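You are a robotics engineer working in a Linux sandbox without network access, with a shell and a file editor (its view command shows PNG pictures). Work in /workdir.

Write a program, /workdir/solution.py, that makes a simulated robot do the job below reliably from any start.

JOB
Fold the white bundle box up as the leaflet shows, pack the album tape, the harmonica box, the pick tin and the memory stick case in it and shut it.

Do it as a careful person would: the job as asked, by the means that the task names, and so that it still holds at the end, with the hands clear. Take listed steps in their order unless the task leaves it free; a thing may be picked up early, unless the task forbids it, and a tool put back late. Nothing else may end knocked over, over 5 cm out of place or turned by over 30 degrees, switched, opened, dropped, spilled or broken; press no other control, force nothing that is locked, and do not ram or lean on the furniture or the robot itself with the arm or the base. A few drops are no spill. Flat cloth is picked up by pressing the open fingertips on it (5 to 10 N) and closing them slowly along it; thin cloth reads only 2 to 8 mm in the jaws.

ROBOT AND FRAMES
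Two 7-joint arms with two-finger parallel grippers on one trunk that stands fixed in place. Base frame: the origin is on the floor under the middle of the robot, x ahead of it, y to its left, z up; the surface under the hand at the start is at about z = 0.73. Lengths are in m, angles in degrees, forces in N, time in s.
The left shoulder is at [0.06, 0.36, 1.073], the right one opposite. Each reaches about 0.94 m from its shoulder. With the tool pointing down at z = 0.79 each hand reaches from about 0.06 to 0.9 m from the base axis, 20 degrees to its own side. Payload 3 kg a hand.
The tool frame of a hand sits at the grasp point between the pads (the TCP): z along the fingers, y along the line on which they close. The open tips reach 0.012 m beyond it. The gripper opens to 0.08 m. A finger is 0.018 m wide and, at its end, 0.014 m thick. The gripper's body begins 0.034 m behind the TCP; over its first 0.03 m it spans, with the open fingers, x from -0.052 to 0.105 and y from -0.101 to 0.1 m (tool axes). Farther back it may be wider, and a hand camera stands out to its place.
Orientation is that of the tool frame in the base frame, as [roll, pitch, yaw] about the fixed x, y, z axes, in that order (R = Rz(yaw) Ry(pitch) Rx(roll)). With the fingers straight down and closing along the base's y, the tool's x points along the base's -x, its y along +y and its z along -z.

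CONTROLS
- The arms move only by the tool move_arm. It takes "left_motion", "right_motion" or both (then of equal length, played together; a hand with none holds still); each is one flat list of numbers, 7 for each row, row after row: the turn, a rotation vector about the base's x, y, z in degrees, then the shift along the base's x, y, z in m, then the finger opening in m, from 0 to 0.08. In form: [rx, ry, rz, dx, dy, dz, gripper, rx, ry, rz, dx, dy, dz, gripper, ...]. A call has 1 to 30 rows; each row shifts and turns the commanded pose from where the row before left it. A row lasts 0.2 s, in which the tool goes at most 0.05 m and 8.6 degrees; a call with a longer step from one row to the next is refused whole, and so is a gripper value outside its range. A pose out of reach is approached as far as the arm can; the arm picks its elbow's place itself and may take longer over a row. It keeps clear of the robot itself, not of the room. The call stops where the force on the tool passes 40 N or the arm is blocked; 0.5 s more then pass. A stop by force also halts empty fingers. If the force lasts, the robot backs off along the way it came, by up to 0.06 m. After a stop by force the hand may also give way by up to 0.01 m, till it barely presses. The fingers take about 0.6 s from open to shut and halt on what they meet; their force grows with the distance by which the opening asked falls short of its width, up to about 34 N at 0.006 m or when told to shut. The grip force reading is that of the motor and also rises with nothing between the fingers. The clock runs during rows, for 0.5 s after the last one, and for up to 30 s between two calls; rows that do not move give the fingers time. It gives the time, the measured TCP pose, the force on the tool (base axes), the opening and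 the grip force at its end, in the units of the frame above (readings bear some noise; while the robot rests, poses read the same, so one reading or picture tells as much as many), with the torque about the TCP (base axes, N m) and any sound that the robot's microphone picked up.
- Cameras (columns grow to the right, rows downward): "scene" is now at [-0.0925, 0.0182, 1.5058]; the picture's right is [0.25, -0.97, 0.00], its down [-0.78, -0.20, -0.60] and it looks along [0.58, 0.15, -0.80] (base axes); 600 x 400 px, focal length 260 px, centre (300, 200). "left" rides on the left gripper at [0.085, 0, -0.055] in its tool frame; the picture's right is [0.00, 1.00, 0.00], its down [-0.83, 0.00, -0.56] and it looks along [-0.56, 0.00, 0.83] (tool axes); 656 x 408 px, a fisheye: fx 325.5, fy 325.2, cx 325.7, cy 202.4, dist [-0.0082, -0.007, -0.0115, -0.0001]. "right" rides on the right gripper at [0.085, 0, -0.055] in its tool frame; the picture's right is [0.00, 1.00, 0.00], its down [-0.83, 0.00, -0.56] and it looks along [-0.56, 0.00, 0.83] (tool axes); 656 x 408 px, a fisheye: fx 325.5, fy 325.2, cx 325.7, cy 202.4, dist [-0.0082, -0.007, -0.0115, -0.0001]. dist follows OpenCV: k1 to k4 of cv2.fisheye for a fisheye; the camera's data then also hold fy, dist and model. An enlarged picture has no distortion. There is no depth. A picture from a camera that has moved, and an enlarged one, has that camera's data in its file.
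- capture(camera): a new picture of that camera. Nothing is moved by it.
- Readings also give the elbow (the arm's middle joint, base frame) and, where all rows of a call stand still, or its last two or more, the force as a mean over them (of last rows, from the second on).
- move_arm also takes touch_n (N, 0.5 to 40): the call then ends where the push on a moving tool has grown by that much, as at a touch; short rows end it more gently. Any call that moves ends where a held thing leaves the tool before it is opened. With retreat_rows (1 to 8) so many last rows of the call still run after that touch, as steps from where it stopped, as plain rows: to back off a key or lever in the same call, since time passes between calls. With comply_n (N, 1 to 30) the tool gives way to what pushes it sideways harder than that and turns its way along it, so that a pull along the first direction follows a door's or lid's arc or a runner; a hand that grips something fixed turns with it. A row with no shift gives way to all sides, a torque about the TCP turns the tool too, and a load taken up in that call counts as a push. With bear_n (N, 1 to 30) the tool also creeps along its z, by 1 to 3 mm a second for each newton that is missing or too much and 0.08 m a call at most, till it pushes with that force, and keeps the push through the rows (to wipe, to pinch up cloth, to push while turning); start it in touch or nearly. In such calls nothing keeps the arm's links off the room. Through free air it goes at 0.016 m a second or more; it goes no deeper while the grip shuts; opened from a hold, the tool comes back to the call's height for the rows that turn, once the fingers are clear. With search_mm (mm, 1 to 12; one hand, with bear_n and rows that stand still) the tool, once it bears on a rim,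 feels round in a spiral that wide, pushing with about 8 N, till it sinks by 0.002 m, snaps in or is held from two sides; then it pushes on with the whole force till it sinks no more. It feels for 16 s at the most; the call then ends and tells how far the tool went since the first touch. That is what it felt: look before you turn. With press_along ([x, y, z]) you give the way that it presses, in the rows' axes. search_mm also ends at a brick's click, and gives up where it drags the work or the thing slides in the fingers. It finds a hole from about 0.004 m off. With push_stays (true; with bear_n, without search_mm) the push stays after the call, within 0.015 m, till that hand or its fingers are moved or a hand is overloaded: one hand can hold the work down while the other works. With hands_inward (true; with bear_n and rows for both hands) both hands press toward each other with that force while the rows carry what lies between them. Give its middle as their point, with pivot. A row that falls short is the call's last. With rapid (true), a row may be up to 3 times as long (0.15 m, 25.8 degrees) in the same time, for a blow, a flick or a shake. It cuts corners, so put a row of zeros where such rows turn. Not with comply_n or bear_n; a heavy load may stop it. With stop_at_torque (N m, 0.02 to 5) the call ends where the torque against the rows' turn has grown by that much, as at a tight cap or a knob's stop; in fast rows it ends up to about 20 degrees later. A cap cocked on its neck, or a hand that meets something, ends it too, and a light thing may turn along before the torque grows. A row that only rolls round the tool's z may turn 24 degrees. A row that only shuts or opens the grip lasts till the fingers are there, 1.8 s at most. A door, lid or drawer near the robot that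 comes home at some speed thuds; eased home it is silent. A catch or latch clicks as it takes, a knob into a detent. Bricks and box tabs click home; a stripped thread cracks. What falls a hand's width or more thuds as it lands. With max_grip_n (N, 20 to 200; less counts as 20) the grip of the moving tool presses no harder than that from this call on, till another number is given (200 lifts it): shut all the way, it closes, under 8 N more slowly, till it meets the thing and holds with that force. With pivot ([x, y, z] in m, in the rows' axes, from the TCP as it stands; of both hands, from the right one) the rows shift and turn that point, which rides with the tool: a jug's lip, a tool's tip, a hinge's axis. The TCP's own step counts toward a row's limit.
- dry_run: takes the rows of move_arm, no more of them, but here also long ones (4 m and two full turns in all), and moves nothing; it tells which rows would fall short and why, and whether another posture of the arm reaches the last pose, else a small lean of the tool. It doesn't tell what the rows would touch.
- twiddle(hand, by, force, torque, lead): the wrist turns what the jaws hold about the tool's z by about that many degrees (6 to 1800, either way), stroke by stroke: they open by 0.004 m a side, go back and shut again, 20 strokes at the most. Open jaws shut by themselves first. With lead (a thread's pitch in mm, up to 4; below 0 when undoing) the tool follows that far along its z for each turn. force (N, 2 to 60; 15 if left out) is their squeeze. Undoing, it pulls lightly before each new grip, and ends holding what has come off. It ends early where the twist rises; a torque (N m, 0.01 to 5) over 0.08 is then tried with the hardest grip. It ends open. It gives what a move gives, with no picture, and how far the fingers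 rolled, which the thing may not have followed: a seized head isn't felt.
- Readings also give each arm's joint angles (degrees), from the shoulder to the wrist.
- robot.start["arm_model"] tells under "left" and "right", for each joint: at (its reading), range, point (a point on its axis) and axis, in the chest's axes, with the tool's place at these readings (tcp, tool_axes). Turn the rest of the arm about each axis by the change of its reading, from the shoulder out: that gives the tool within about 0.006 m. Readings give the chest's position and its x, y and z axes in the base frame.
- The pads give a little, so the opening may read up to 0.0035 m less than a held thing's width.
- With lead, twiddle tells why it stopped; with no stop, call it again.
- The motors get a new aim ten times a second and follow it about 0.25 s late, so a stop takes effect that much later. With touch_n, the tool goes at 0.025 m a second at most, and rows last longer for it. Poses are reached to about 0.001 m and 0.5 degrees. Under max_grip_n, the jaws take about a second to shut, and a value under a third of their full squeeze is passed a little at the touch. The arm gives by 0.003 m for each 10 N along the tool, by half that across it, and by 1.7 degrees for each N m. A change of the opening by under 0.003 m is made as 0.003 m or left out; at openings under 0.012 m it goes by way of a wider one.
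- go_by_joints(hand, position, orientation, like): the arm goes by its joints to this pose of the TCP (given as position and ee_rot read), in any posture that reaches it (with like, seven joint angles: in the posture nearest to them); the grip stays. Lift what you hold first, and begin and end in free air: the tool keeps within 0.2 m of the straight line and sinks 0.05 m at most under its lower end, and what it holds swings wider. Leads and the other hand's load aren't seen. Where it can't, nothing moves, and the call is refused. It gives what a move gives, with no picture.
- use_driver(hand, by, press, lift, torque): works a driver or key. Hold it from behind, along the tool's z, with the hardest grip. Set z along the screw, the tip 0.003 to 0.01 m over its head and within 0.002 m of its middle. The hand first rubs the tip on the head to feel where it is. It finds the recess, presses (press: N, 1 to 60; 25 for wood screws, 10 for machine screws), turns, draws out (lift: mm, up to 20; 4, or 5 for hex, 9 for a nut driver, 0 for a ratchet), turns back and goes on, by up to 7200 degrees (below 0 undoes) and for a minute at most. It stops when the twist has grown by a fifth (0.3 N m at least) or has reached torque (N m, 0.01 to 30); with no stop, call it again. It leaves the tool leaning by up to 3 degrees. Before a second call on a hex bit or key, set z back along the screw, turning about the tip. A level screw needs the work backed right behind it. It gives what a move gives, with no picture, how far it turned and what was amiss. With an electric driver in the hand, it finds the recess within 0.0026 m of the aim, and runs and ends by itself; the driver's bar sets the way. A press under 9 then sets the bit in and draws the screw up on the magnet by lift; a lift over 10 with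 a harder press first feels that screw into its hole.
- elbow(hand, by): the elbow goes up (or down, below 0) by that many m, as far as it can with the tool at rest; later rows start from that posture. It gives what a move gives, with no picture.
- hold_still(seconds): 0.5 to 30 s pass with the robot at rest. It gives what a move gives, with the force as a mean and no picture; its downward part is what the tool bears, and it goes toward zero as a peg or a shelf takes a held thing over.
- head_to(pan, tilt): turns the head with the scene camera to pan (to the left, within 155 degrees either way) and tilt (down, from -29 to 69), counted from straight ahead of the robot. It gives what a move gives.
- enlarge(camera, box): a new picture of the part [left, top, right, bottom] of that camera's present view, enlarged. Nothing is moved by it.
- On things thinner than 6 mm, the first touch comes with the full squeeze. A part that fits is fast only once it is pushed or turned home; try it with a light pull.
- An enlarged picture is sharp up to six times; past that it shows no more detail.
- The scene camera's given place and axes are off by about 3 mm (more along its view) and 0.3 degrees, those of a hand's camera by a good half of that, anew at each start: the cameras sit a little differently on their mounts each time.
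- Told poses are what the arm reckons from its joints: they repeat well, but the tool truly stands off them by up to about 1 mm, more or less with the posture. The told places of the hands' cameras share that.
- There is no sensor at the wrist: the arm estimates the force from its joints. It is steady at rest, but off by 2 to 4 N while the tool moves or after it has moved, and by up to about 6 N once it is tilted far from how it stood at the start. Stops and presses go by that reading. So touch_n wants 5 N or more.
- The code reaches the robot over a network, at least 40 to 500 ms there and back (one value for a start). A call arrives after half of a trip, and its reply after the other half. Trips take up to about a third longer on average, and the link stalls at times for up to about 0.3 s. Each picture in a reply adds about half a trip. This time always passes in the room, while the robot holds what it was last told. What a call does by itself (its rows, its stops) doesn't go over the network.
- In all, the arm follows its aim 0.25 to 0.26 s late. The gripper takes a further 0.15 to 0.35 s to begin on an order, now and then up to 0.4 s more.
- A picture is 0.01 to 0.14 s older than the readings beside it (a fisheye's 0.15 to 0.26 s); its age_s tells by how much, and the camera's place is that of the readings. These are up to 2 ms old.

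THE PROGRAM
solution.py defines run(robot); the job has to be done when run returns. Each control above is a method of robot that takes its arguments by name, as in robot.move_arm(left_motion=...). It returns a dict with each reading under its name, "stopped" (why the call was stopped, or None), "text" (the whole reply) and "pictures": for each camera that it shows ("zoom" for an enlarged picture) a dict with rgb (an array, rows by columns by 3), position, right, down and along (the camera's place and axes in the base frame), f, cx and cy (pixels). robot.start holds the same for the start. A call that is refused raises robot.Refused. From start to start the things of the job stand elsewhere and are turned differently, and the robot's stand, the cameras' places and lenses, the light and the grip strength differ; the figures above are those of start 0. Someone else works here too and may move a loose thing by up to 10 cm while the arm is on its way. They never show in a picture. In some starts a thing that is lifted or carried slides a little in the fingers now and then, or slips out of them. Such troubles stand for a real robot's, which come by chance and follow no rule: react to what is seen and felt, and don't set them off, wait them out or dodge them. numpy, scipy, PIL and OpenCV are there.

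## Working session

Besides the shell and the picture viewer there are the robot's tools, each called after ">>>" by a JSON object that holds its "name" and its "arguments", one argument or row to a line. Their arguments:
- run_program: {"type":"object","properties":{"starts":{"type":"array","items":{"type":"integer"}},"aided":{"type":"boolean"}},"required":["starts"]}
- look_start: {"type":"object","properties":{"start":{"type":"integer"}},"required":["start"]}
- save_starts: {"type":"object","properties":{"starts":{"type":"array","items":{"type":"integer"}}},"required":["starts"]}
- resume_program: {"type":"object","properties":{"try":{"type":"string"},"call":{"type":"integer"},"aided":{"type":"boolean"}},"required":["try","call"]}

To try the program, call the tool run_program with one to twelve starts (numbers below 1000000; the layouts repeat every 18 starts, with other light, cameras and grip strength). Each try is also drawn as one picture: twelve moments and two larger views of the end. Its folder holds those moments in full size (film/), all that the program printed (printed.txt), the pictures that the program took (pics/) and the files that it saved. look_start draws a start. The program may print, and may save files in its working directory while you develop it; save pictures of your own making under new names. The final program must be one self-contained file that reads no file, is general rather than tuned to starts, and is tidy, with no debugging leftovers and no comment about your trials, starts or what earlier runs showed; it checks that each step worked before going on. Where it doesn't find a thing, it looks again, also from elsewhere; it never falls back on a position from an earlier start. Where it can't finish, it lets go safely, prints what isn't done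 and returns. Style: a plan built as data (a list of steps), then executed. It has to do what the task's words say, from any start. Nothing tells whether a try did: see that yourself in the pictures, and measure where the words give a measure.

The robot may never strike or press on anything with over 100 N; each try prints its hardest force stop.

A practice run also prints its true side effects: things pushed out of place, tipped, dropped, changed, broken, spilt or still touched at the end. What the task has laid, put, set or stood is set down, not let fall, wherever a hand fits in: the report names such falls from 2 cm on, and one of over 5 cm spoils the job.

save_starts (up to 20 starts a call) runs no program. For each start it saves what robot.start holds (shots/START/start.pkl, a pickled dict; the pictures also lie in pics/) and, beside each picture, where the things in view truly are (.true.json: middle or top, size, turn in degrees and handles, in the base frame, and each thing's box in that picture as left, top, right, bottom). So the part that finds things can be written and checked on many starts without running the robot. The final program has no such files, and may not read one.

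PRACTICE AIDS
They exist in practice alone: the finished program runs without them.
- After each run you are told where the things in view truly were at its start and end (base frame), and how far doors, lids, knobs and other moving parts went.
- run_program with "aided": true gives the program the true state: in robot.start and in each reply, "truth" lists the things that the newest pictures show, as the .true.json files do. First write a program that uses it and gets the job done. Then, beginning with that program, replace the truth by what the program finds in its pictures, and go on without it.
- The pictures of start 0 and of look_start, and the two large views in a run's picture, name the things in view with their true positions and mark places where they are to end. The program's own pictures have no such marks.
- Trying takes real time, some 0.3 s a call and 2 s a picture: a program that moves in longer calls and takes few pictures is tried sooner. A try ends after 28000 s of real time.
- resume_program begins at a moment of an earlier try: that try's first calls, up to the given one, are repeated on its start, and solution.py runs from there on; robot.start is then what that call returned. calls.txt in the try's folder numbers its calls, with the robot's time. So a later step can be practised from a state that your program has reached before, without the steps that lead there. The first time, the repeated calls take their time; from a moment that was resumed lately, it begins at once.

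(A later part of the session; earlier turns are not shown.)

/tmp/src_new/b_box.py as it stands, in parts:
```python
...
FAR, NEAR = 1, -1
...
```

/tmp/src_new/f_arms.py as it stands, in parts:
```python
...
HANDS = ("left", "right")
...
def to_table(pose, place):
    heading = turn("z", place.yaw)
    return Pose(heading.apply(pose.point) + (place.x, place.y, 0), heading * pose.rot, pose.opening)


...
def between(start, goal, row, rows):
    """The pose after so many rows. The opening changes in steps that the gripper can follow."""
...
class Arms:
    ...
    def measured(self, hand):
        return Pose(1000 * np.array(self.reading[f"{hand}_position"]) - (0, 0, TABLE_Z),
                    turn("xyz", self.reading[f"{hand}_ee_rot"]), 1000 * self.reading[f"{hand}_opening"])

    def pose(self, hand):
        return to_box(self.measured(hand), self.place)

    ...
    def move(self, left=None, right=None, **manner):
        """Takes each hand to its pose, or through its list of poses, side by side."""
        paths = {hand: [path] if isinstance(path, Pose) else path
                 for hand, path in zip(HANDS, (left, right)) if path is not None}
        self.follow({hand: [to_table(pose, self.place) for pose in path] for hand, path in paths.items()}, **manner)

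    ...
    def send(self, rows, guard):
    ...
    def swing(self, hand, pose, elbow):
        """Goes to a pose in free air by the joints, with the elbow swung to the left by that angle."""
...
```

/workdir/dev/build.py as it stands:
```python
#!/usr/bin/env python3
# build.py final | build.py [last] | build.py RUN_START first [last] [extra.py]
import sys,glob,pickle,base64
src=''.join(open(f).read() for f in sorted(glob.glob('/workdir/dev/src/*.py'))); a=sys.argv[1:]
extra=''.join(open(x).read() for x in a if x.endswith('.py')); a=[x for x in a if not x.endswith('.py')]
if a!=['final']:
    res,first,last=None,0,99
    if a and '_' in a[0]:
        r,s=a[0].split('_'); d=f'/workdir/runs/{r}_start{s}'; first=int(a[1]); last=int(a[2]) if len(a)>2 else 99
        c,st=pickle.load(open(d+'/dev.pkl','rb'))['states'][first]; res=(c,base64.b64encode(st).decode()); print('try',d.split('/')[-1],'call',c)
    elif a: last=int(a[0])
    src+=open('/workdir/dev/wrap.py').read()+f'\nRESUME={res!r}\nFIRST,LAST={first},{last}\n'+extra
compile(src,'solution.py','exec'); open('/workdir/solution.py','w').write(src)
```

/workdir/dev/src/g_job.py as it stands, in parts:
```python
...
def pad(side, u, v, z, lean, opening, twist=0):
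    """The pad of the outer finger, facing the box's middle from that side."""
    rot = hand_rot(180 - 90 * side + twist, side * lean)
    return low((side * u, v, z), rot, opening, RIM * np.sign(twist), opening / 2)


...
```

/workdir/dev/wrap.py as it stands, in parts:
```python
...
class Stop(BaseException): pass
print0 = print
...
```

>>> {"name": "resume_program", "arguments": {
  "try": "121_start112",
  "call": 54
}}

```text
start 112: the program ran to its end; ended at 83 s after 27 calls; force stops 0; side effects: none; picture: runs/122_start112/film.png
truly, at the start (base frame, m): white bundle box middle [0.462, 0.224, 0.731], turned 17.0 degrees; album tape middle [0.536, -0.065, 0.773], turned -78.0 degrees; white bundle box inside top [0.461, 0.226, 0.733], turned 17.0 degrees; harmonica box middle [0.448, -0.083, 0.751], turned -78.0 degrees; pick tin middle [0.354, -0.051, 0.748], turned -78.0 degrees; memory stick case middle [0.373, -0.144, 0.747], turned -78.0 degrees; box leaflet middle [0.741, 0.329, 0.863], turned -90.0 degrees; white bundle box right side middle [0.588, 0.264, 0.731], turned to 0.0 degrees (shut 90.0, open 0.0); white bundle box right back ear middle [0.554, 0.37, 0.731], turned to 0.0 degrees (shut 90.0, open 0.0); white bundle box back wall middle [0.428, 0.331, 0.731], turned to -0.0 degrees (shut 90.0, open 0.0); white bundle box right front ear middle [0.621, 0.156, 0.731], turned to -0.0 degrees (shut 90.0, open 0.0); white bundle box right lid wing middle [0.511, 0.473, 0.731], turned to 0.0 degrees (shut 90.0, open 0.0); white bundle box front wall middle [0.495, 0.117, 0.731], turned to -0.0 degrees (shut 90.0, open 0.0); white bundle box lid middle [0.396, 0.433, 0.731], turned to 0.0 degrees (shut 90.0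, open 0.0); white bundle box wall top middle [0.504, 0.089, 0.731], turned to -0.0 degrees (shut 90.0, open 0.0); bundle goods board middle [0.443, -0.084, 0.742], turned -78.0 degrees
truly, at the end (base frame, m): white bundle box middle [0.417, 0.276, 0.731], turned 3.0 degrees; album tape middle [0.536, -0.065, 0.773], turned -78.0 degrees; white bundle box inside top [0.417, 0.278, 0.733], turned 3.0 degrees; harmonica box middle [0.448, -0.083, 0.751], turned -78.0 degrees; pick tin middle [0.354, -0.051, 0.748], turned -78.0 degrees; white bundle box left side middle [0.285, 0.27, 0.732], turned to 0.1 degrees (shut 90.0, open 0.0); white bundle box right side middle [0.548, 0.283, 0.739], turned to 17.2 degrees (shut 90.0, open 0.0); white bundle box right back ear middle [0.542, 0.394, 0.739], turned to 0.0 degrees (shut 90.0, open 0.0); white bundle box left back ear middle [0.28, 0.381, 0.732], turned to 0.1 degrees (shut 90.0, open 0.0); white bundle box left front ear middle [0.291, 0.157, 0.732], turned to 0.0 degrees (shut 90.0, open 0.0); white bundle box back wall middle [0.412, 0.388, 0.732], turned to 0.0 degrees (shut 90.0, open 0.0); white bundle box right front ear middle [0.554, 0.17, 0.739], turned to 0.0 degrees (shut 90.0, open 0.0); box leaflet middle [0.741, 0.329, 0.863], turned -90.0 degrees; white bundle box right lid wing middle [0.528, 0.505, 0.732], turned to 0.1 degrees (shut 90.0, open 0.0); white bundle box front wall middle [0.423, 0.164, 0.732], turned to 0.0 degrees (shut 90.0, open 0.0); white bundle box left lid wing middle [0.284, 0.492, 0.732], turned to 0.1 degrees (shut 90.0, open 0.0)
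truly, parts that move: white bundle box right side turns from 90 (shut) to 0 (open) degrees: 0 at the start, 0 to 40.1 on the way, 17.2 at the end; white bundle box right back ear turns from 90 (shut) to 0 (open) degrees: 0 at the start, 0 to 0 on the way, 0 at the end; white bundle box back wall turns from 90 (shut) to 0 (open) degrees: -0 at the start, -0 to -0 on the way, 0 at the end; white bundle box right front ear turns from 90 (shut) to 0 (open) degrees: -0 at the start, -0 to -0 on the way, 0 at the end; white bundle box right lid wing turns from 90 (shut) to 0 (open) degrees: 0 at the start, 0 to 0.1 on the way, 0.1 at the end; white bundle box front wall turns from 90 (shut) to 0 (open) degrees: -0 at the start, -0 to -0 on the way, 0 at the end; white bundle box lid turns from 90 (shut) to 0 (open) degrees: 0 at the start, 0 to 0 on the way, 0 at the end; white bundle box wall top turns from 90 (shut) to 0 (open) degrees: -0 at the start, -0 to 0.2 on the way, 0.2 at the end
elbow 17 [0.2492, 0.4571, 1.3211] [-41.8, 28.5, 41.0, 134.3, -35.5, 32.5, -59.0]
base ['right', 'row 5', 'row 5', 'short by 0.005']
right hand would fall short: row 5 (row 5: the arm would meet the other arm; short by 0.005 m and 0.0 degrees; another posture of the arm reaches the last pose)
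bv30 every row is in reach
hv70 ['right', 'row 5', 'row 5', 'short by 0.005']
hl6 every row is in reach
op60 every row is in reach
bl7 ['right', 'row 5', 'row 5', 'short by 0.005']
bv20hv60 every row is in reach
elbow 27 [0.2449, 0.512, 1.295] [-55.7, 37.4, 54.3, 132.8, -51.7, 39.4, -48.4]
base ['right', 'row 5', 'row 5', 'short by 0.004']
bv30 every row is in reach
hv70 every row is in reach
hl6 every row is in reach
op60 every row is in reach
bl7 every row is in reach
bv20hv60 every row is in reach
elbow 37 [0.2421, 0.5359, 1.279] [-60.2, 42.0, 58.9, 131.9, -56.7, 43.9, -46.2]
base every row is in reach
bv30 every row is in reach
hv70 every row is in reach
hl6 every row is in reach
op60 every row is in reach
bl7 every row is in reach
bv20hv60 every row is in reach
```

```bash
cd /workdir/dev; cat > x_dry.py <<'E'
def take_step0(job, step):
    arms=job.arms; edge=157.5
    def go(tag, bv=50, hv=50, bl=3.5, hl=1.5, tw=-20, op=76, btw=0):
        def pads(u,z,ou=edge+5,oz=14): return {'right':pad(NEAR,u,bv,z,bl,op,btw),'left':pad(FAR,ou,hv,oz,hl,80,tw)}
        def m(p,**k):
            try: arms.move(**p,**k)
            except Trouble as e: pass
        m(pads(edge+13,40,edge+13,40)); m(pads(edge+3,6,edge+3,18),step=8); m(pads(edge-8,6,edge-6,18),step=5)
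        out=[]
        for u,z in ((-11,10),(-14,15),(-18,21),(-22,27)):
            p=pads(edge+u,z,edge-6,18); arms.aims.update({h:to_table(p[h],arms.place) for h in HANDS})
            rows=[{h:between(arms.told[h],arms.aims[h],k+1,3) for h in HANDS} for k in range(3)]; arms.send(rows,{}); arms.told=dict(arms.aims)
            out.append(np.round(arms.pose('right').point-p['right'].point).tolist())
        print0(tag,out); arms.told={h:arms.measured(h)._replace(opening=arms.told[h].opening) for h in HANDS}
        m(pads(edge+13,40,edge+13,40))
    go('base'); go('hl4',hl=4); go('v30',bv=30,hv=30); go('op66',op=66); go('bl6',bl=6); go('v35hl3.5',bv=35,hv=35,hl=3.5); go('base')
    arms.swing('left',pad(FAR,edge+13,50,60,3.5,76),30); go('el30')
    raise Stop()
E
python3 build.py 121_112 5 5 x_dry.py; python3 sim.py 4 | head -12
```

```text
try 121_start112 call 54
0 find the blank and the g 0 [  2.  -6.   3. 140.   0.  46.   5.] 0 [ 12. -16.   9. 138.   3.  58.  20.] 3 
1 lay the blank square     20 [ -6.   2.  -7. 150.  20.  31. -28.] 0 [ 42.  30.  17. 109. -12.  43.  64.] -8 
2 calibrate the cameras    30 [-45.  24.  45. 136. -31.  34. -63.] 17 [65. 48.  9. 89. -9. 43.  6.] -6 
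3 reach the sides          37 [-45.  24.  45. 136. -31.  34. -63.] 17 [65. 48.  9. 89. -9. 43.  6.] -6 
4 start the far side's cre 63 [-40.  31.  38. 134. -39.  30. -58.] 19 [ 66.  49.   7.  90. -11.  42.   7.] -6 
5 start the near side's cr 91 [-45.  32.  39. 135. -45.  29. -76.] 20 [ 53.  30.  13. 125. -14.  27. -16.] -6 gap=19wrist/l7
6 turn the hands           95 [-22.  27.  25. 127. -20.  34.  21.] 11 [ 78.  39.  -5. 107.   5.  34.  68.] 3 
7 raise the far side       117 [-28.  15.  32. 141. -15.  31.  18.] 8 [ 78.  37.  -5. 108.   5.  35.  68.] 3 
8 raise the near side      140 [-25.  31.  29. 122. -16.  51.  18.] 14 [ 76.  35.  -8. 104.   2.  39.  67.] 5 
9 hold the floor down      159 [-105.   17.   88.  156.  -13.   27.  -93.] 17 [ 51.  50.   8.  99.   3.  21. -39.] -6 
10 fold the near back ear   171 [-81.  12.  72. 158.  -2.  35. -93.] 12 [ 51.  50.   8.  99.   3.  21. -39.] -6 
11 fold the far back ear    183 [-75.  20.  62. 155. -19.  21. -83.] 18 [ 51.  50.   8.  99.   3.  21. -39.] -6 
```

>>> {"name": "resume_program", "arguments": {
  "try": "121_start112",
  "call": 54
}}

```text
start 112: the program ran to its end; ended at 161 s after 66 calls; force stops 0; side effects: none; picture: runs/123_start112/film.png
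truly, at the start (base frame, m): white bundle box middle [0.462, 0.224, 0.731], turned 17.0 degrees; album tape middle [0.536, -0.065, 0.773], turned -78.0 degrees; white bundle box inside top [0.461, 0.226, 0.733], turned 17.0 degrees; harmonica box middle [0.448, -0.083, 0.751], turned -78.0 degrees; pick tin middle [0.354, -0.051, 0.748], turned -78.0 degrees; memory stick case middle [0.373, -0.144, 0.747], turned -78.0 degrees; box leaflet middle [0.741, 0.329, 0.863], turned -90.0 degrees; white bundle box right side middle [0.588, 0.264, 0.731], turned to 0.0 degrees (shut 90.0, open 0.0); white bundle box right back ear middle [0.554, 0.37, 0.731], turned to 0.0 degrees (shut 90.0, open 0.0); white bundle box back wall middle [0.428, 0.331, 0.731], turned to -0.0 degrees (shut 90.0, open 0.0); white bundle box right front ear middle [0.621, 0.156, 0.731], turned to -0.0 degrees (shut 90.0, open 0.0); white bundle box right lid wing middle [0.511, 0.473, 0.731], turned to 0.0 degrees (shut 90.0, open 0.0); white bundle box front wall middle [0.495, 0.117, 0.731], turned to -0.0 degrees (shut 90.0, open 0.0); white bundle box lid middle [0.396, 0.433, 0.731], turned to 0.0 degrees (shut 90.0, open 0.0); white bundle box wall top middle [0.504, 0.089, 0.731], turned to -0.0 degrees (shut 90.0, open 0.0); bundle goods board middle [0.443, -0.084, 0.742], turned -78.0 degrees
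truly, at the end (base frame, m): white bundle box middle [0.417, 0.276, 0.731], turned 3.0 degrees; album tape middle [0.536, -0.065, 0.773], turned -78.0 degrees; white bundle box inside top [0.417, 0.278, 0.733], turned 3.0 degrees; harmonica box middle [0.448, -0.083, 0.751], turned -78.0 degrees; pick tin middle [0.354, -0.051, 0.748], turned -78.0 degrees; white bundle box right back ear middle [0.542, 0.394, 0.739], turned to 0.0 degrees (shut 90.0, open 0.0); white bundle box left side middle [0.285, 0.27, 0.732], turned to 0.1 degrees (shut 90.0, open 0.0); white bundle box left back ear middle [0.28, 0.381, 0.732], turned to 0.1 degrees (shut 90.0, open 0.0); white bundle box right side middle [0.548, 0.283, 0.739], turned to 16.9 degrees (shut 90.0, open 0.0); white bundle box back wall middle [0.411, 0.388, 0.732], turned to 0.0 degrees (shut 90.0, open 0.0); white bundle box right lid wing middle [0.528, 0.505, 0.732], turned to 0.1 degrees (shut 90.0, open 0.0); white bundle box left front ear middle [0.291, 0.157, 0.732], turned to 0.0 degrees (shut 90.0, open 0.0); white bundle box left lid wing middle [0.284, 0.492, 0.732], turned to 0.1 degrees (shut 90.0, open 0.0); box leaflet middle [0.741, 0.329, 0.863], turned -90.0 degrees; white bundle box right front ear middle [0.553, 0.17, 0.739], turned to 0.0 degrees (shut 90.0, open 0.0); white bundle box lid middle [0.406, 0.495, 0.732], turned to -0.0 degrees (shut 90.0, open 0.0)
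truly, parts that move: white bundle box right side turns from 90 (shut) to 0 (open) degrees: 0 at the start, 0 to 17.2 on the way, 16.9 at the end; white bundle box right back ear turns from 90 (shut) to 0 (open) degrees: 0 at the start, 0 to 0 on the way, 0 at the end; white bundle box back wall turns from 90 (shut) to 0 (open) degrees: -0 at the start, -0 to -0 on the way, 0 at the end; white bundle box right front ear turns from 90 (shut) to 0 (open) degrees: -0 at the start, -0 to -0 on the way, 0 at the end; white bundle box right lid wing turns from 90 (shut) to 0 (open) degrees: 0 at the start, 0 to 0.1 on the way, 0.1 at the end; white bundle box front wall turns from 90 (shut) to 0 (open) degrees: -0 at the start, -0 to -0 on the way, 0 at the end; white bundle box lid turns from 90 (shut) to 0 (open) degrees: 0 at the start, 0 to 0 on the way, -0 at the end; white bundle box wall top turns from 90 (shut) to 0 (open) degrees: -0 at the start, -0 to 0.2 on the way, 0.2 at the end
base [[0.0, 0.0, 0.0], [0.0, -0.0, -0.0], [-0.0, -0.0, -0.0], [-0.0, -0.0, 0.0]]
hl4 [[0.0, -0.0, -0.0], [-0.0, -0.0, -0.0], [-0.0, 1.0, -1.0], [-0.0, 0.0, -1.0]]
v30 [[-0.0, -0.0, -0.0], [-0.0, -0.0, 0.0], [0.0, -1.0, -0.0], [-0.0, -0.0, 0.0]]
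op66 [[1.0, 0.0, 0.0], [1.0, -0.0, -0.0], [0.0, 0.0, 1.0], [-0.0, -0.0, 0.0]]
bl6 [[1.0, 0.0, -1.0], [1.0, -1.0, 0.0], [1.0, 0.0, -0.0], [1.0, 0.0, 0.0]]
v35hl3.5 [[-1.0, -1.0, -1.0], [-1.0, -0.0, -1.0], [-1.0, -0.0, -1.0], [-0.0, -1.0, -0.0]]
base [[-0.0, 1.0, -1.0], [-0.0, -0.0, 0.0], [0.0, 1.0, 0.0], [-0.0, 0.0, -0.0]]
el30 [[-0.0, 0.0, 0.0], [0.0, 0.0, 0.0], [-1.0, 1.0, 0.0], [-1.0, 1.0, 1.0]]
```

```bash
cd /workdir/dev; wc -l src/*.py; cat src/g_job.py
```

```text
   46 src/a_head.py
   89 src/b_box.py
  261 src/c_vision.py
   25 src/d_table.py
  121 src/e_goods.py
  189 src/f_arms.py
  697 src/g_job.py
   93 src/h_plan.py
 1521 total


# ---------------------------------------------------------------- the job

HAND_AT = {FAR: "left", NEAR: "right"}
BACK, FRONT = 1, -1
OVER_BACK, OVER_FRONT = hand_rot(90, 0, 12), hand_rot(270, 0, -12)

Pair = namedtuple("Pair", "name hinge width bite_v view_v squeeze twist sweep_v stagger spread stop elbow bend rest")
SIDES = Pair("side", 106.5, 51.0, 50, -125, 20, -20, 0, 28, 76, (103.5, 3), 32, 140, 82)
WINGS = Pair("wing", 102.0, 42.5, 210, 175, 18, -25, 228, 5, 28, (102.5, -1), 20, 168, 92)
# A rising panel's angle, the push on it (N) and the hand's lean, which keeps the floor from lifting.
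SWEEP = [(28, 14, 2), (40, 11, -4), (55, 9, -8), (70, 7, -10), (90, 6, -9), (110, 6, 0),
         (125, 6, 7), (140, 6, 10), (155, 8, 13), (168, 10, 13)]


def require(condition, complaint):
    if not condition:
        raise Unfinished(complaint)


def stations(table):
    """Where the box is to lie for each part of the work. Near the robot it goes closer to the leaflet."""
    cramped = np.interp(table.leaflet, (640, 680), (1, 0))
    wings_x = min(table.leaflet - 160 + 24 * cramped, table.edge + 254)
    wings_yaw = np.interp(wings_x, (500, 520, 590), (23, 34, 40))
    return {"fold": Place(min(table.leaflet - 230 + 11 * cramped, table.edge + 185), table.board + 240, 2 * cramped),
            "wings": Place(wings_x, table.board + 121 + wings_yaw, wings_yaw),
            "pack": Place(np.clip(510, table.edge + 125, table.leaflet - 135), table.board + 125, 5)}


def pad(side, u, v, z, lean, opening, twist=0):
    """The pad of the outer finger, facing the box's middle from that side."""
    rot = hand_rot(180 - 90 * side + twist, side * lean)
    return low((side * u, v, z), rot, opening, RIM * np.sign(twist), opening / 2)


def flank(pair, side, u, z, lean=4):
    """Both fingers' narrow faces, facing the box's middle from that side."""
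    return low((side * u, pair.sweep_v + side * pair.stagger, z), hand_rot(180, side * lean), pair.spread, side * RIM)


def on_panel(pair, angle, push):
    """Where a flank has to aim to bear on a rising panel with that push (N)."""
    if angle <= 95:
        return (pair.hinge + pair.width * cos(angle) + 1.5 * sin(angle) - push / 2.1,
                max(1, pair.width * sin(angle) - 1.5 * cos(angle) - 7.5))
    radius = pair.width - np.interp(angle, (140, 168), (8.5, 19))
    return (pair.hinge + radius * cos(angle) + (1.5 - push / 2.3) * sin(angle),
            1.5 + radius * sin(angle) - (1.5 - push / 2.8) * cos(angle))


def at_ear(side, end, angle, rise=0, gap=0):
    """The outer finger behind an ear that is turned in by that angle.

    At the ear nearest to the left shoulder the hand leans away from it, for the elbow's sake.
    """
    outward, opening, past = (np.interp(angle, *ends) for ends in (
        ((60, 120), (5, -5)), ((60, 120), (36, 14)), ((70, 110), (0, FINGER))))
    u = 108 - 44 * sin(angle) + (1.5 + gap) * cos(angle) - past
    v = 83.3 + 44 * cos(angle) + (1.5 + gap) * sin(angle)
    if (side, end) == (NEAR, BACK):
        outward, opening, rise = -15, 80, rise + 15
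    rot = hand_rot(180 - 90 * end, side * outward, end * 12)
    return at((side * u, end * v, 19 + rise), rot, opening, -RIM, side * end * opening / 2)


def palm(u, z, roll, opening=10):
    """The underside of the left gripper's body, laid across the box's back end."""
    return at((u, 89, z), hand_rot(90, roll, 12), opening, depth=46.5)


def trailing(v, z, opening, lean, u=0):
    """The pad of the right hand's finger that faces the lid."""
    return at((u, v, z), hand_rot(180, 0, -lean), opening, y=-opening / 2)


def leading(v, z, opening, lean, thickness=0.0):
    """The pad (or, with its thickness, the back) of the right hand's finger nearest to the lid."""
    return at((0, v, z), hand_rot(180, 0, -lean), opening, y=opening / 2 + thickness)


def side_grip(z, opening, tilt=0, v=-25, lean=12):
    """The right hand's fingers on both faces of the near side, tilting the box about its front edge."""
    front, raised = np.array([0, -88, 0]), turn("x", tilt)
    return Pose(front + raised.apply((-106.5, v, z) - front), raised * hand_rot(270, 0, -lean), opening)


def flap_pad(v, z, lean, opening, depth=16, u=10):
    """The pad of the left hand's finger that is farthest from the front wall."""
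    return at((u, v, z), hand_rot(180, 0, lean), opening, y=opening / 2, depth=depth)


def lifter(v, z, lean=33, opening=0, depth=22, u=10):
    """The back of the left hand's finger that is nearest to the front wall."""
    return at((u, v, z), hand_rot(180, 0, lean), opening, y=-opening / 2 - FINGER - 0.17 * depth, depth=depth)


def lid_end(angle, radius=215):
    """The lid's end, when it swings with the back wall about the floor's edge."""
    return 86.5 + radius * cos(angle), 1.5 + radius * sin(angle)


def straddle(lean, v=87, z=40):
    """The open left hand astride the box's back edge: one pad behind the back wall, one on the lid."""
    return flap_pad(v, z, lean, 80, 0, 0)


def tucker(v, z):
    """The right fingers' narrow faces, facing the lid."""
    return at((0, v, z), hand_rot(270, 0, -23), 60, -RIM)


class Job:
    def __init__(self, robot):
        self.robot, self.arms = robot, Arms(robot)
        self.box, self.stations, self.goods, self.white = {}, {}, {}, {}
        self.grip, self.hemmed_in = None, set()

    # -------- looking

    def picture(self, camera, white=None):
        return Picture(camera, self.robot.capture(camera=camera)["pictures"][camera], white)

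    def adopt(self, state):
        self.box = state
        self.arms.place = Place(state["x"], state["y"], state["yaw"])

    def pictures(self, cameras):
        """New pictures of the resting scene, without the fingers."""
        time.sleep(0.3)
        pictures = [self.picture(camera) for camera in cameras]
        for picture in pictures:
            if picture.camera in HANDS:
                picture.hide_fingers(self.arms.pose(picture.camera).opening)
        return pictures

    def look(self, cameras, creases=(), afresh=False):
        """Measures the box's place and these creases, starting from the angles given for them.

        A crease that the pictures do not show keeps its former angle.
        """
        pictures, creases, before = self.pictures(cameras), dict(creases), self.arms.place
        guess = {**self.box, **before._asdict(), **creases}
        fit = fit_creases(pictures, guess, creases, afresh)
        if not fit.convincing:
            sought = seek_box(pictures, guess, 128, 40, PLACE_SPREADS)
            if sought.merit > fit.merit + 30:
                fit = fit_creases(pictures, sought.state, creases, afresh)
        if fit.agreeing < 35:
            raise Trouble("the box is not seen")
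        self.adopt({**fit.state, **{name: self.box.get(name, 0) for name in creases if fit.doubt[name] > 5}})
        if not afresh and not self.lies_at(before, 25):
            raise Trouble("the box has moved")
        return fit

    def check(self, cameras, creases=()):
        """Like look(), where the hands hide too much of the box to better what is known of its place."""
        place = self.arms.place
        self.look(cameras, creases)
        self.arms.place = place

    def shows(self, goal):
        """Whether each of these creases was last seen folded by at least its angle."""
        return all(self.box.get(name, 0) >= angle for name, angle in goal.items())

    def find_blank(self):
        """Finds the blank, if need be with the head turned and the hands elsewhere; then the table and the goods."""
        for pan in (None, 10, 35, -15):
            if pan is not None:
                self.robot.head_to(pan=pan, tilt=52)
                self.arms.move(*(Pose(np.array([520, y + 5 * pan, 310]), hand_rot(180), 80) for y in (420, -200)))
            pictures = self.pictures(CAMERAS)
            spreads = {**PLACE_SPREADS, **mount_spreads(CAMERAS)}
            fit = seek_box(pictures, {"x": 520, "y": 150, "yaw": 0}, 200, 60, spreads)
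            if fit.convincing:
                break
        else:
            raise Trouble("the blank is not seen")
        table = survey_table(pictures[0], fit.state)
        for good in GOODS:
            guess = Found((table.edge + table.leaflet) / 2, table.board - 140, 20, FELT, 0, 0)
            self.goods[good] = fit_good(pictures[0], fit.state, good, guess, 270, self.goods.items(), good.faces[:1])[1]
        self.adopt(fit.state)
        self.stations = stations(table)

    def calibrate(self):
        """Finds how the cameras sit on their mounts, from two views of the blank with each hand."""
        pictures = self.pictures(CAMERAS)
        self.white = {picture.camera: picture.white for picture in pictures}
        self.reach_edges(SIDES)
        fit = fit_box(pictures + self.pictures(HANDS), self.box, {**PLACE_SPREADS, **mount_spreads(CAMERAS)})
        if not fit.convincing:
            raise Trouble("the views of the blank do not agree")
        self.adopt(fit.state)

    # -------- moving the box

    def elbow_out(self, most):
        """How far the left elbow swings out to clear the right arm; less where the table ends close by."""
        return self.roomy(17, most * np.interp(self.stations["fold"].y, (115, 250), (0.55, 1)))

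    def roomy(self, tight, wide):
        """A measure that is kept tight where the right hand has to work close to the left shoulder."""
        return np.interp(self.stations["fold"].x, (415, 455), (tight, wide))

    def lies_at(self, place, within):
        """Whether the box lies within so many mm of the place, and within a third as many degrees."""
        miss = np.subtract(self.arms.place, place)
        return np.hypot(miss[0], miss[1]) < within and abs(miss[2]) < within / 3

    def drag_blank(self):
        def fingers(z):
            return low((70, 160, z), hand_rot(180, 0, 10), 0), low((-20, -105, z), hand_rot(180), 0)

        for _ in range(5):
            self.arms.move(*fingers(130))
            self.look(CAMERAS, afresh=True)
            if self.lies_at(self.stations["fold"], 7):
                return
            self.arms.move(*fingers(12))
            self.arms.move(*fingers(-1), step=4)
            self.arms.slide(HANDS, self.stations["fold"], 3.5)
        raise Trouble("the blank does not follow the fingers")

    def keep_blank_square(self):
        if self.lies_at(self.stations["fold"], 24):
            return
        if self.shows({"near side": 68}):
            self.slide_box("fold")
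            self.release_near_side()
        else:
            self.drag_blank()

    def take_near_side(self, v=-25, lean=12):
        self.arms.move(right=[side_grip(z, 30, 0, v, lean) for z in (130, 40)])
        self.arms.move(right=side_grip(40, 0, 0, v, lean), hold=3)
        if not 1.2 < self.arms.pose("right").opening < 8:
            raise Trouble("the near side is not between the fingers")

    def release_near_side(self):
        pose = self.arms.aim("right")._replace(opening=30)
        self.arms.move(right=[pose, pose, pose._replace(point=pose.point + (0, 0, 90))])

    def slide_box(self, station):
        self.take_near_side()
        self.arms.slide(["right"], self.stations[station], 9)

    # -------- sides and wings

    def start_crease(self, pair, side):
        """Clamps the blank between two pads, one of which lifts its edge till the crease takes a set."""
        arms, edge = self.arms, pair.hinge + pair.width
        opening = 46 if pair is WINGS else 76 if side == FAR else self.roomy(76, 46)
        biter, holder = HAND_AT[side], HAND_AT[-side]

        def pads(u, z, other_u, other_z):
            return {biter: pad(side, u, pair.bite_v, z, 3.5, opening),
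                    holder: pad(-side, other_u, pair.bite_v, other_z, 1.5, 80, pair.twist)}

        arms.move(**pads(edge + 13, 30, edge + 13, 30))
        arms.move(**pads(edge + 11, 5, edge + 11, 5), step=10)
        arms.move(**pads(edge + 3.5, 1.5, edge + 3.5, 1.5), step=3)
        arms.move(**pads(edge + 3, -2, edge + 3, -1), step=2, hold=1)
        arms.move(**pads(edge - 4, -2, edge - 4, -1), step=3, hold=1)
        u, other_u = (abs(arms.pose(hand).point[0] - pads(0, 0, 0, 0)[hand].point[0]) for hand in (biter, holder))
        u, shortening = u - 7, 0
        arms.move(**pads(u, -2, other_u - 5, -6.5), step=2, hold=1)
        for z in pair.width * np.array([0.18, 0.3, 0.41, 0.51]):
            u += shortening - np.clip((pair.squeeze - side * arms.force(biter)[0]) / 1.8, -3, 3)
            shortening = pair.width - np.sqrt(pair.width ** 2 - (z + 1) ** 2)
            u -= shortening
            arms.move(**pads(u, z, other_u - 5, -6.5), step=2, hold=1)
        arms.move(**pads(edge - 2.5, pair.width / 3, other_u - 5, -4), step=3)
        arms.move(**pads(edge + 1, pair.width / 3, other_u, 0), step=3)
        arms.move(**pads(edge + 13, 12, edge + 13, 8), step=4)
        arms.move(**pads(edge + 13, 40, edge + 13, 40))
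        if side == NEAR:
            arms.move(right=self.beside_near_edge(pair, pair.view_v, 50))
        self.look(CAMERAS, {f"{SIDE_NAME[side]} {pair.name}": 9})

    def beside_near_edge(self, pair, v, z, twist=0):
        return pad(NEAR, pair.hinge + pair.width + self.roomy(10, 30), v, z, self.roomy(0, 8), 60, twist)

    def reach_sides(self):
        self.keep_blank_square()
        self.reach_edges(SIDES)

    def reach_edges(self, pair):
        edge = pair.hinge + pair.width
        self.arms.swing("left", pad(FAR, edge + 13, pair.bite_v, 85, 3.5, 76), self.elbow_out(pair.elbow))
        self.arms.swing("right", self.beside_near_edge(pair, pair.bite_v - 90, 85, pair.twist), -5)
        self.arms.move(right=self.beside_near_edge(pair, pair.bite_v, 50, pair.twist))

    def turn_hands(self, pair):
        """Turns the hands from their pads to their flanks."""
        edge = pair.hinge + pair.width
        self.arms.move([pad(FAR, edge + 12, pair.bite_v, 70, 3.5, 76), flank(pair, FAR, edge + 12, 70)],
                       [self.beside_near_edge(pair, pair.sweep_v - 70, 45),
                        flank(pair, NEAR, edge + 6, 45, self.roomy(0, 6))])

    def raise_panel(self, pair, side):
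        """One hand sweeps a panel up and far over, while the other backs the box low on the opposite side."""
        arms, edge = self.arms, pair.hinge + pair.width
        name, opposite = (f"{SIDE_NAME[way]} {pair.name}" for way in (side, -side))
        upright = self.box[opposite] > 60
        stop, height, tilt, clear = (*pair.stop, 19, 28) if upright else (edge - 1, 3, 0, 7)

        def flanks(spot, back, z=height):
            return flank(pair, side, *spot), flank(pair, -side, stop + back, z, tilt)

        def go(path, **manner):
            arms.move(**dict(zip((HAND_AT[side], HAND_AT[-side]), map(list, zip(*path)))), **manner)
< truncated lines 324-437 >
...     v, z = lid_end(swing, 214 - 3 * min(1, swing / 50))
            return flap_pad(v + (43 + back) * cos(bend), z + (43 + back) * sin(bend), 90 - bend, opening)

        arms = self.arms
        arms.swing("left", flap_pad(340, 110, 20, 80), 0)
        self.look(CAMERAS)
        arms.move([flap_pad(373, 60, 35, 80), flap_pad(373, 22, 35, 80)])
        arms.move(right=side_grip(40, 0, 6), spin=1.5, hold=1)
        arms.move(flap_pad(343, 22, 35, 80), step=10)
        arms.move(right=[side_grip(40, 0), side_grip(36, 0)], step=2, spin=1.5)
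        arms.move([flap_pad(300 + 43 * cos(bend), z + 43 * sin(bend), lean, opening) for bend, z, lean, opening in (
            (0, 22, 35, 30), (20, 16, 32, 16), (45, 8, 26, 8), (70, 1, 20, 0), (90, 1, 0, 0), (113, 1, -23, 0))],
            step=5, spin=4, hold=2)
        arms.move([pinch(swing) for swing in (10, 25, 42, 58)], step=14, hold=10)
        arms.move([pinch(35), pinch(24, 100), pinch(24, 100, 20), pinch(24, 95, 40, 35), lifter(345, 120, 25)], step=18)
        self.look(["left", "scene"], {"back": 12, "lid": 5, "flap": 58})
        require(self.lid_reach()[0] > 8, "the lid does not stand off the table")

    def lid_reach(self):
        """The angle and the radius at which the lid's end stands over the floor's back edge."""
        back, lid = self.box["back"], self.box["back"] + self.box["lid"]
        v, z = 51 * cos(back) + 163 * cos(lid), 51 * sin(back) + 163 * sin(lid)
        return np.degrees(np.arctan2(z, v)), np.hypot(v, z) + 1.5

    def raise_back(self):
        arms, start = self.arms, self.lid_reach()[0]
        v, z = lid_end(max(11.5, start - 1))
        arms.move([lifter(v + 50, z + 70, 25), lifter(v + 38, z), lifter(v + 3, z)], side_grip(36, 0))
        arms.move([lifter(*lid_end(swing)) for swing in np.linspace(start + 7, 102, 7)], step=16, hold=1)
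        arms.move([*(lifter(*lid_end(swing)) for swing in (80, 60, 45)), lifter(295, 150), lifter(295, 200, 15)],
                  step=25)
        self.look(CAMERAS, {"back": 35, "lid": 8})

    # -------- packing

    def see_good(self, good, camera="right", span=130, stay=0.0, least=0.9):
        """Looks for a thing within span of where it was last seen, and tells whether it is there."""
        time.sleep(0.3)
        picture, found = self.picture(camera, self.white[camera]), self.goods[good]
        others = [(other, self.goods[other]) for other in GOODS[:GOODS.index(good)]]
        for _ in range(2):
            score, found = fit_good(picture, self.box, good, found, span, others, stay=stay)
            floor = self.floor_under(good, found, picture)
            if score < 0.8 or floor == found.floor:
                break
            found, span = found._replace(floor=floor), 30
        if score >= least:
            self.goods[good] = found
        return score >= least

    def floor_under(self, good, found, picture):
        if np.all(abs(self.in_box(corners(good, found).mean(0)))[:2] < (106, 86)):
            return CARD
        around = corners(good._replace(length=good.length + 30),
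                         found._replace(width=found.width + 30, floor=0, height=0))
        return 0 if is_table(picture.colours(picture.pixels(around, self.box))).mean() > 0.7 else FELT

    def in_box(self, points):
        return to_box(Pose(points, Rotation.identity(), 0), self.arms.place).point

    def find_good(self, good):
        """Looks down on a thing. If it is not where it was, it is sought from high over the box and the board."""
        for least in (1.1, 0.85):
            for rise in (70, 20):
                self.hover(good, rise)
                if self.see_good(good, least=least):
                    return
            for camera, u, v in (("right", 40, -100), ("right", 0, -300), ("right", -150, -250), ("scene", -100, -420)):
                self.arms.move(right=Pose(np.array([u, v, 250]), hand_rot(180), 60))
                if self.see_good(good, camera, 330, least=least):
                    return
        raise Trouble(f"the {good.name} is not seen")

    def over(self, good, z, opening):
        """The right hand ready to grip a thing, at that height over the table."""
        found = self.goods[good]
        heading = (found.yaw - 140) % 180 + 140
        return to_box(Pose(np.array([found.x, found.y, z]), hand_rot(heading), opening), self.arms.place)

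    def hover(self, good, rise):
        found = self.goods[good]
        z = TIP + max(62, found.floor + found.height + 20) + rise
        spare = 9 if found.floor == CARD or good in self.hemmed_in else 22
        self.arms.move(right=self.over(good, z, min(80, found.width + spare)))

    def come_over(self, good):
        """Brings the open hand close over a thing, and makes sure that the thing is still there."""
        for _ in range(5):
            before = self.goods[good]
            self.hover(good, 0)
            if not self.see_good(good, stay=0.3):
                self.find_good(good)
            elif np.hypot(*np.subtract(self.goods[good], before)[:2]) < 6:
                return
        raise Trouble(f"the {good.name} is not seen clearly")

    def descend(self, good):
        """Brings the fingers down beside a thing, and gives the TCP's height over its underside.

        If they meet something next to it, a shallow bite will do; else the next try is narrower, or turned.
        """
        arms, found = self.arms, self.goods[good]
        grip = TIP + (found.height - 20 if found.height > 40 else found.height / 2 - 1)
        try:
            arms.move(right=self.over(good, found.floor + grip, arms.aim("right").opening), step=5, touch_n=9)
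        except Trouble:
            grip = arms.pose("right").point[2] + 1.5 - found.floor
            if grip > TIP + found.height - 4:
                self.hemmed_in.add(good)
                self.goods[good] = found._replace(yaw=found.yaw + 60 * (good is TIN))
                raise
            arms.move(right=self.over(good, found.floor + grip, arms.aim("right").opening))
        return grip

    def pick(self, good):
        """Grips a thing from above and lifts it."""
        arms, found, grip = self.arms, self.goods[good], self.descend(good)
        arms.move(right=self.over(good, found.floor + grip, found.width - 8), hold=3)
        if abs(arms.pose("right").opening - found.width) > 4:
            raise Trouble(f"the {good.name} is not between the fingers")
        self.grip = (good, grip)
        arms.move(right=self.over(good, 71 + grip, found.width - 8), step=20, carrying=True)

    def carry_over(self, good, v):
        """Brings the held thing over the box. Gives u and v for the hand, allowing for a slide in the fingers."""
        arms, width, grip = self.arms, self.goods[good].width, self.grip[1]
        spot, way = np.array([good.u, v]), np.array([cos(good.camera), sin(good.camera)])
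        midway = spot if good is TIN else spot - (spot @ way + 10) * way
        arms.move(right=Pose(np.r_[midway, 71 + grip], hand_rot(good.camera), width - 8), step=25, carrying=True)
        if arms.pose("right").opening < width - 4:
            raise Trouble(f"the {good.name} has slipped out")
        self.check(["left", "scene"])
        if good is TIN:
            return spot
        slid = near_end(self.picture("right", self.white["right"]), self.box, good,
                        arms.measured("right").point - (0, 0, grip), arms.place.yaw + good.camera) - good.length / 2
        return spot - way * (slid if 3 < abs(slid) < 27 else 0)

    def lower(self, good, pose):
        """Lowers the held thing till it stands, at the pose or on something a little higher."""
        try:
            self.arms.move(right=pose, step=5, spin=2, carrying=True, touch_n=9)
        except Trouble:
            if self.arms.pose("right").point[2] > pose.point[2] + 26:
                raise
        x, y, _ = self.arms.measured("right").point
        self.goods[good] = self.goods[good]._replace(x=x, y=y, yaw=self.arms.place.yaw + good.camera, floor=CARD)
        self.grip = None

    def set_down(self, good):
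        arms, width, grip = self.arms, self.goods[good].width, self.grip[1]
        pose = Pose(np.r_[self.carry_over(good, good.v), 69 + grip], hand_rot(good.camera), width - 8)
        arms.move(right=pose, carrying=True)
        self.lower(good, pose._replace(point=pose.point - (0, 0, 69 - CARD)))
        arms.move(right=arms.aim("right")._replace(opening=width + 7), hold=2)
        arms.move(right=pose._replace(point=pose.point + (0, 0, 40), opening=width + 7), step=15)

    def lay_down(self, good):
        """Stands the tape aslant in the box, lowers it onto its face with one finger and slides it forward."""
        def slanting(z, lean, opening=self.goods[good].width - 8):
            return at((u, 5, z), hand_rot(180, 0, -lean), opening, y=-self.goods[good].width / 2, depth=TIP - grip)

        def behind(v, z):
            return Pose(np.array([u, v, z]), hand_rot(180), 0)

        arms, grip = self.arms, self.grip[1]
        u = self.carry_over(good, 13)[0]
        arms.move(right=slanting(69, 3), carrying=True)
        self.lower(good, slanting(CARD - 0.5, 21))
        arms.move(right=slanting(CARD, 21, 70), hold=1)
        arms.move(right=trailing(-53, 26, 70, 8, u), step=4, spin=3)
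        arms.move(right=[behind(-10, 90)._replace(opening=70), behind(65, 90), behind(65, 27)])
        arms.move(right=behind(good.v + 45, 25), step=6)
        arms.move(right=[behind(good.v + 50, 30), behind(good.v + 50, 110), behind(good.v, 130)._replace(opening=60)])

    def is_packed(self, good):
        u, v, z = self.in_box(corners(good, self.goods[good])).T
        return abs(u).max() < 103 and v.min() > -74 and v.max() < 84 and z.max() < 50

    def pack(self, good):
        self.find_good(good)
        for _ in range(3):
            miss = self.in_box(corners(good, self.goods[good]).mean(0))[:2] - (good.u, good.v)
            if self.is_packed(good) and np.hypot(*miss) < 10:
                break
            self.come_over(good)
            self.pick(good)
            (self.lay_down if self.goods[good].height > 40 else self.set_down)(good)
            if not self.see_good(good, span=60):
                self.find_good(good)
        require(self.is_packed(good), f"the {good.name} does not lie in the box")

    # -------- shutting

    def swing_lid(self):
        """Swings the back wall upright and the lid half over the box, which the right hand holds meanwhile."""
        def on_lid(angle, radius):
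            return lifter(86.5 - radius * sin(angle) + 1.5 * cos(angle), 52.5 + radius * cos(angle) + 1.5 * sin(angle),
                          33, 80, 0, 0)

        arms = self.arms
        arms.move(lifter(310, 190, 20, 80, u=0), side_grip(130, 30, 0, -50, 28))
        self.look(CAMERAS, {name: self.box[name] for name in ("back", "lid")})
        self.take_near_side(-50, 28)
        (start, radius), creased = self.lid_reach(), self.box["lid"] > 25
        ends = [lid_end(swing, radius) for swing in np.linspace(np.clip(start - 9, 21, 80), 122 if creased else 100, 7)]
        arms.move(lifter(ends[0][0] + 24, ends[0][1] - 3, 33, 80, u=0), side_grip(36, 0, 0, -50, 28))
        arms.move([lifter(*end, 33, 80, u=0) for end in ends], step=16, hold=1)
        arms.move([on_lid(45, 150), on_lid(47, 102)] if creased else [on_lid(30, 130), on_lid(42, 102)], step=10)
        arms.move(right=side_grip(42, 20, 0, -50, 28), hold=2)
        arms.move(right=[side_grip(80, 20, 0, -80, 28), Pose(np.array([-100, -190, 110]), hand_rot(270, 0, -20), 60),
                         tucker(-170, 110)], step=25)
        arms.move(on_lid(55, 82), step=6)

    def lower_lid(self):
        """Brings the flap over the front wall. The box may slide off the rear pad; tucking pushes it back there."""
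        self.swing_lid()
        self.arms.move([straddle(33, 95), straddle(33)], step=6, spin=3, hold=1)
        self.check(["right", "scene"], {"back": 90, "lid": 63})
        if not self.shows({"back": 78, "lid": 50}):
            raise Trouble("the lid is not over the box")

    def tuck_flap(self, rise):
        """Bends the flap in over the front wall and lowers the lid. Tells whether both hands got there freely."""
        arms = self.arms
        arms.move(right=[tucker(-135, 128), tucker(-102, 124 + rise)], step=15)
        arms.move(right=[tucker(-88, 106 + rise), tucker(-66, 91 + rise)], step=4)
        arms.move(straddle(23), tucker(-67.5, 73), step=3, spin=1.5, hold=1)
        if arms.pose("right").point[1] > arms.aim("right").point[1] - 7:
            arms.move(straddle(16), tucker(-74, 67), step=3, spin=1.5, hold=1)
            if arms.force("left")[2] < 13:
                return True
        arms.move(straddle(33), tucker(-120, 80), step=8, spin=3)
        return False

    def shut_lid(self):
        arms = self.arms
        if not any(self.tuck_flap(rise) for rise in (0, 6, -5)):
            raise Trouble("the flap does not go behind the front wall")
        arms.move(right=tucker(-110, 70), step=8)
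        arms.move([straddle(10), straddle(7.5)], step=3, spin=1.5, hold=5)
        arms.move([straddle(10, 94, 50), straddle(10, 120, 160)], [tucker(-115, 70), tucker(-170, 150)], step=15)
        self.look(CAMERAS, {"back": 90, "lid": 90})

    # -------- after trouble

    def let_go(self):
        """Puts back what is held, opens the fingers and draws both hands up; if that fails, away from the robot."""
        arms = self.arms
        held, self.grip = self.grip, None
        if held and arms.pose("right").opening > self.goods[held[0]].width - 4:
            (good, grip), pose = held, arms.aim("right")
            found = self.goods[good]
            with suppress(Trouble, self.robot.Refused):
                pose.point[2] = 71 + grip
                arms.move(right=[pose, self.over(good, 71 + grip, pose.opening)], step=20, carrying=True)
                arms.move(right=self.over(good, found.floor + grip, pose.opening), step=5, touch_n=9)
        for hand, ahead in (("right", 0), ("left", 0), ("right", 50), ("left", 0)):
            pose = arms.measured(hand)
            if pose.point[2] < 170:
                opened = pose._replace(opening=min(80, pose.opening + 10))
                drawn = pose.point + pose.rot.apply([0, 0, -50]) + (ahead, 0, 0)
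                with suppress(Trouble, self.robot.Refused):
                    arms.follow({hand: [opened, opened, opened._replace(point=drawn),
                                        opened._replace(point=np.r_[drawn[:2], max(drawn[2], 190)])]}, step=15)

    def look_afresh(self, creases):
        """Brings both hands high over the box, and finds it and the angles of these creases again."""
        self.arms.swing("left", Pose(np.array([70, 250, 250]), hand_rot(180), 60), 0)
        self.arms.swing("right", Pose(np.array([-30, -130, 210]), hand_rot(180), 60), 0)
        self.look(CAMERAS, {name: self.box.get(name, 0) for name in creases}, afresh=True)
```

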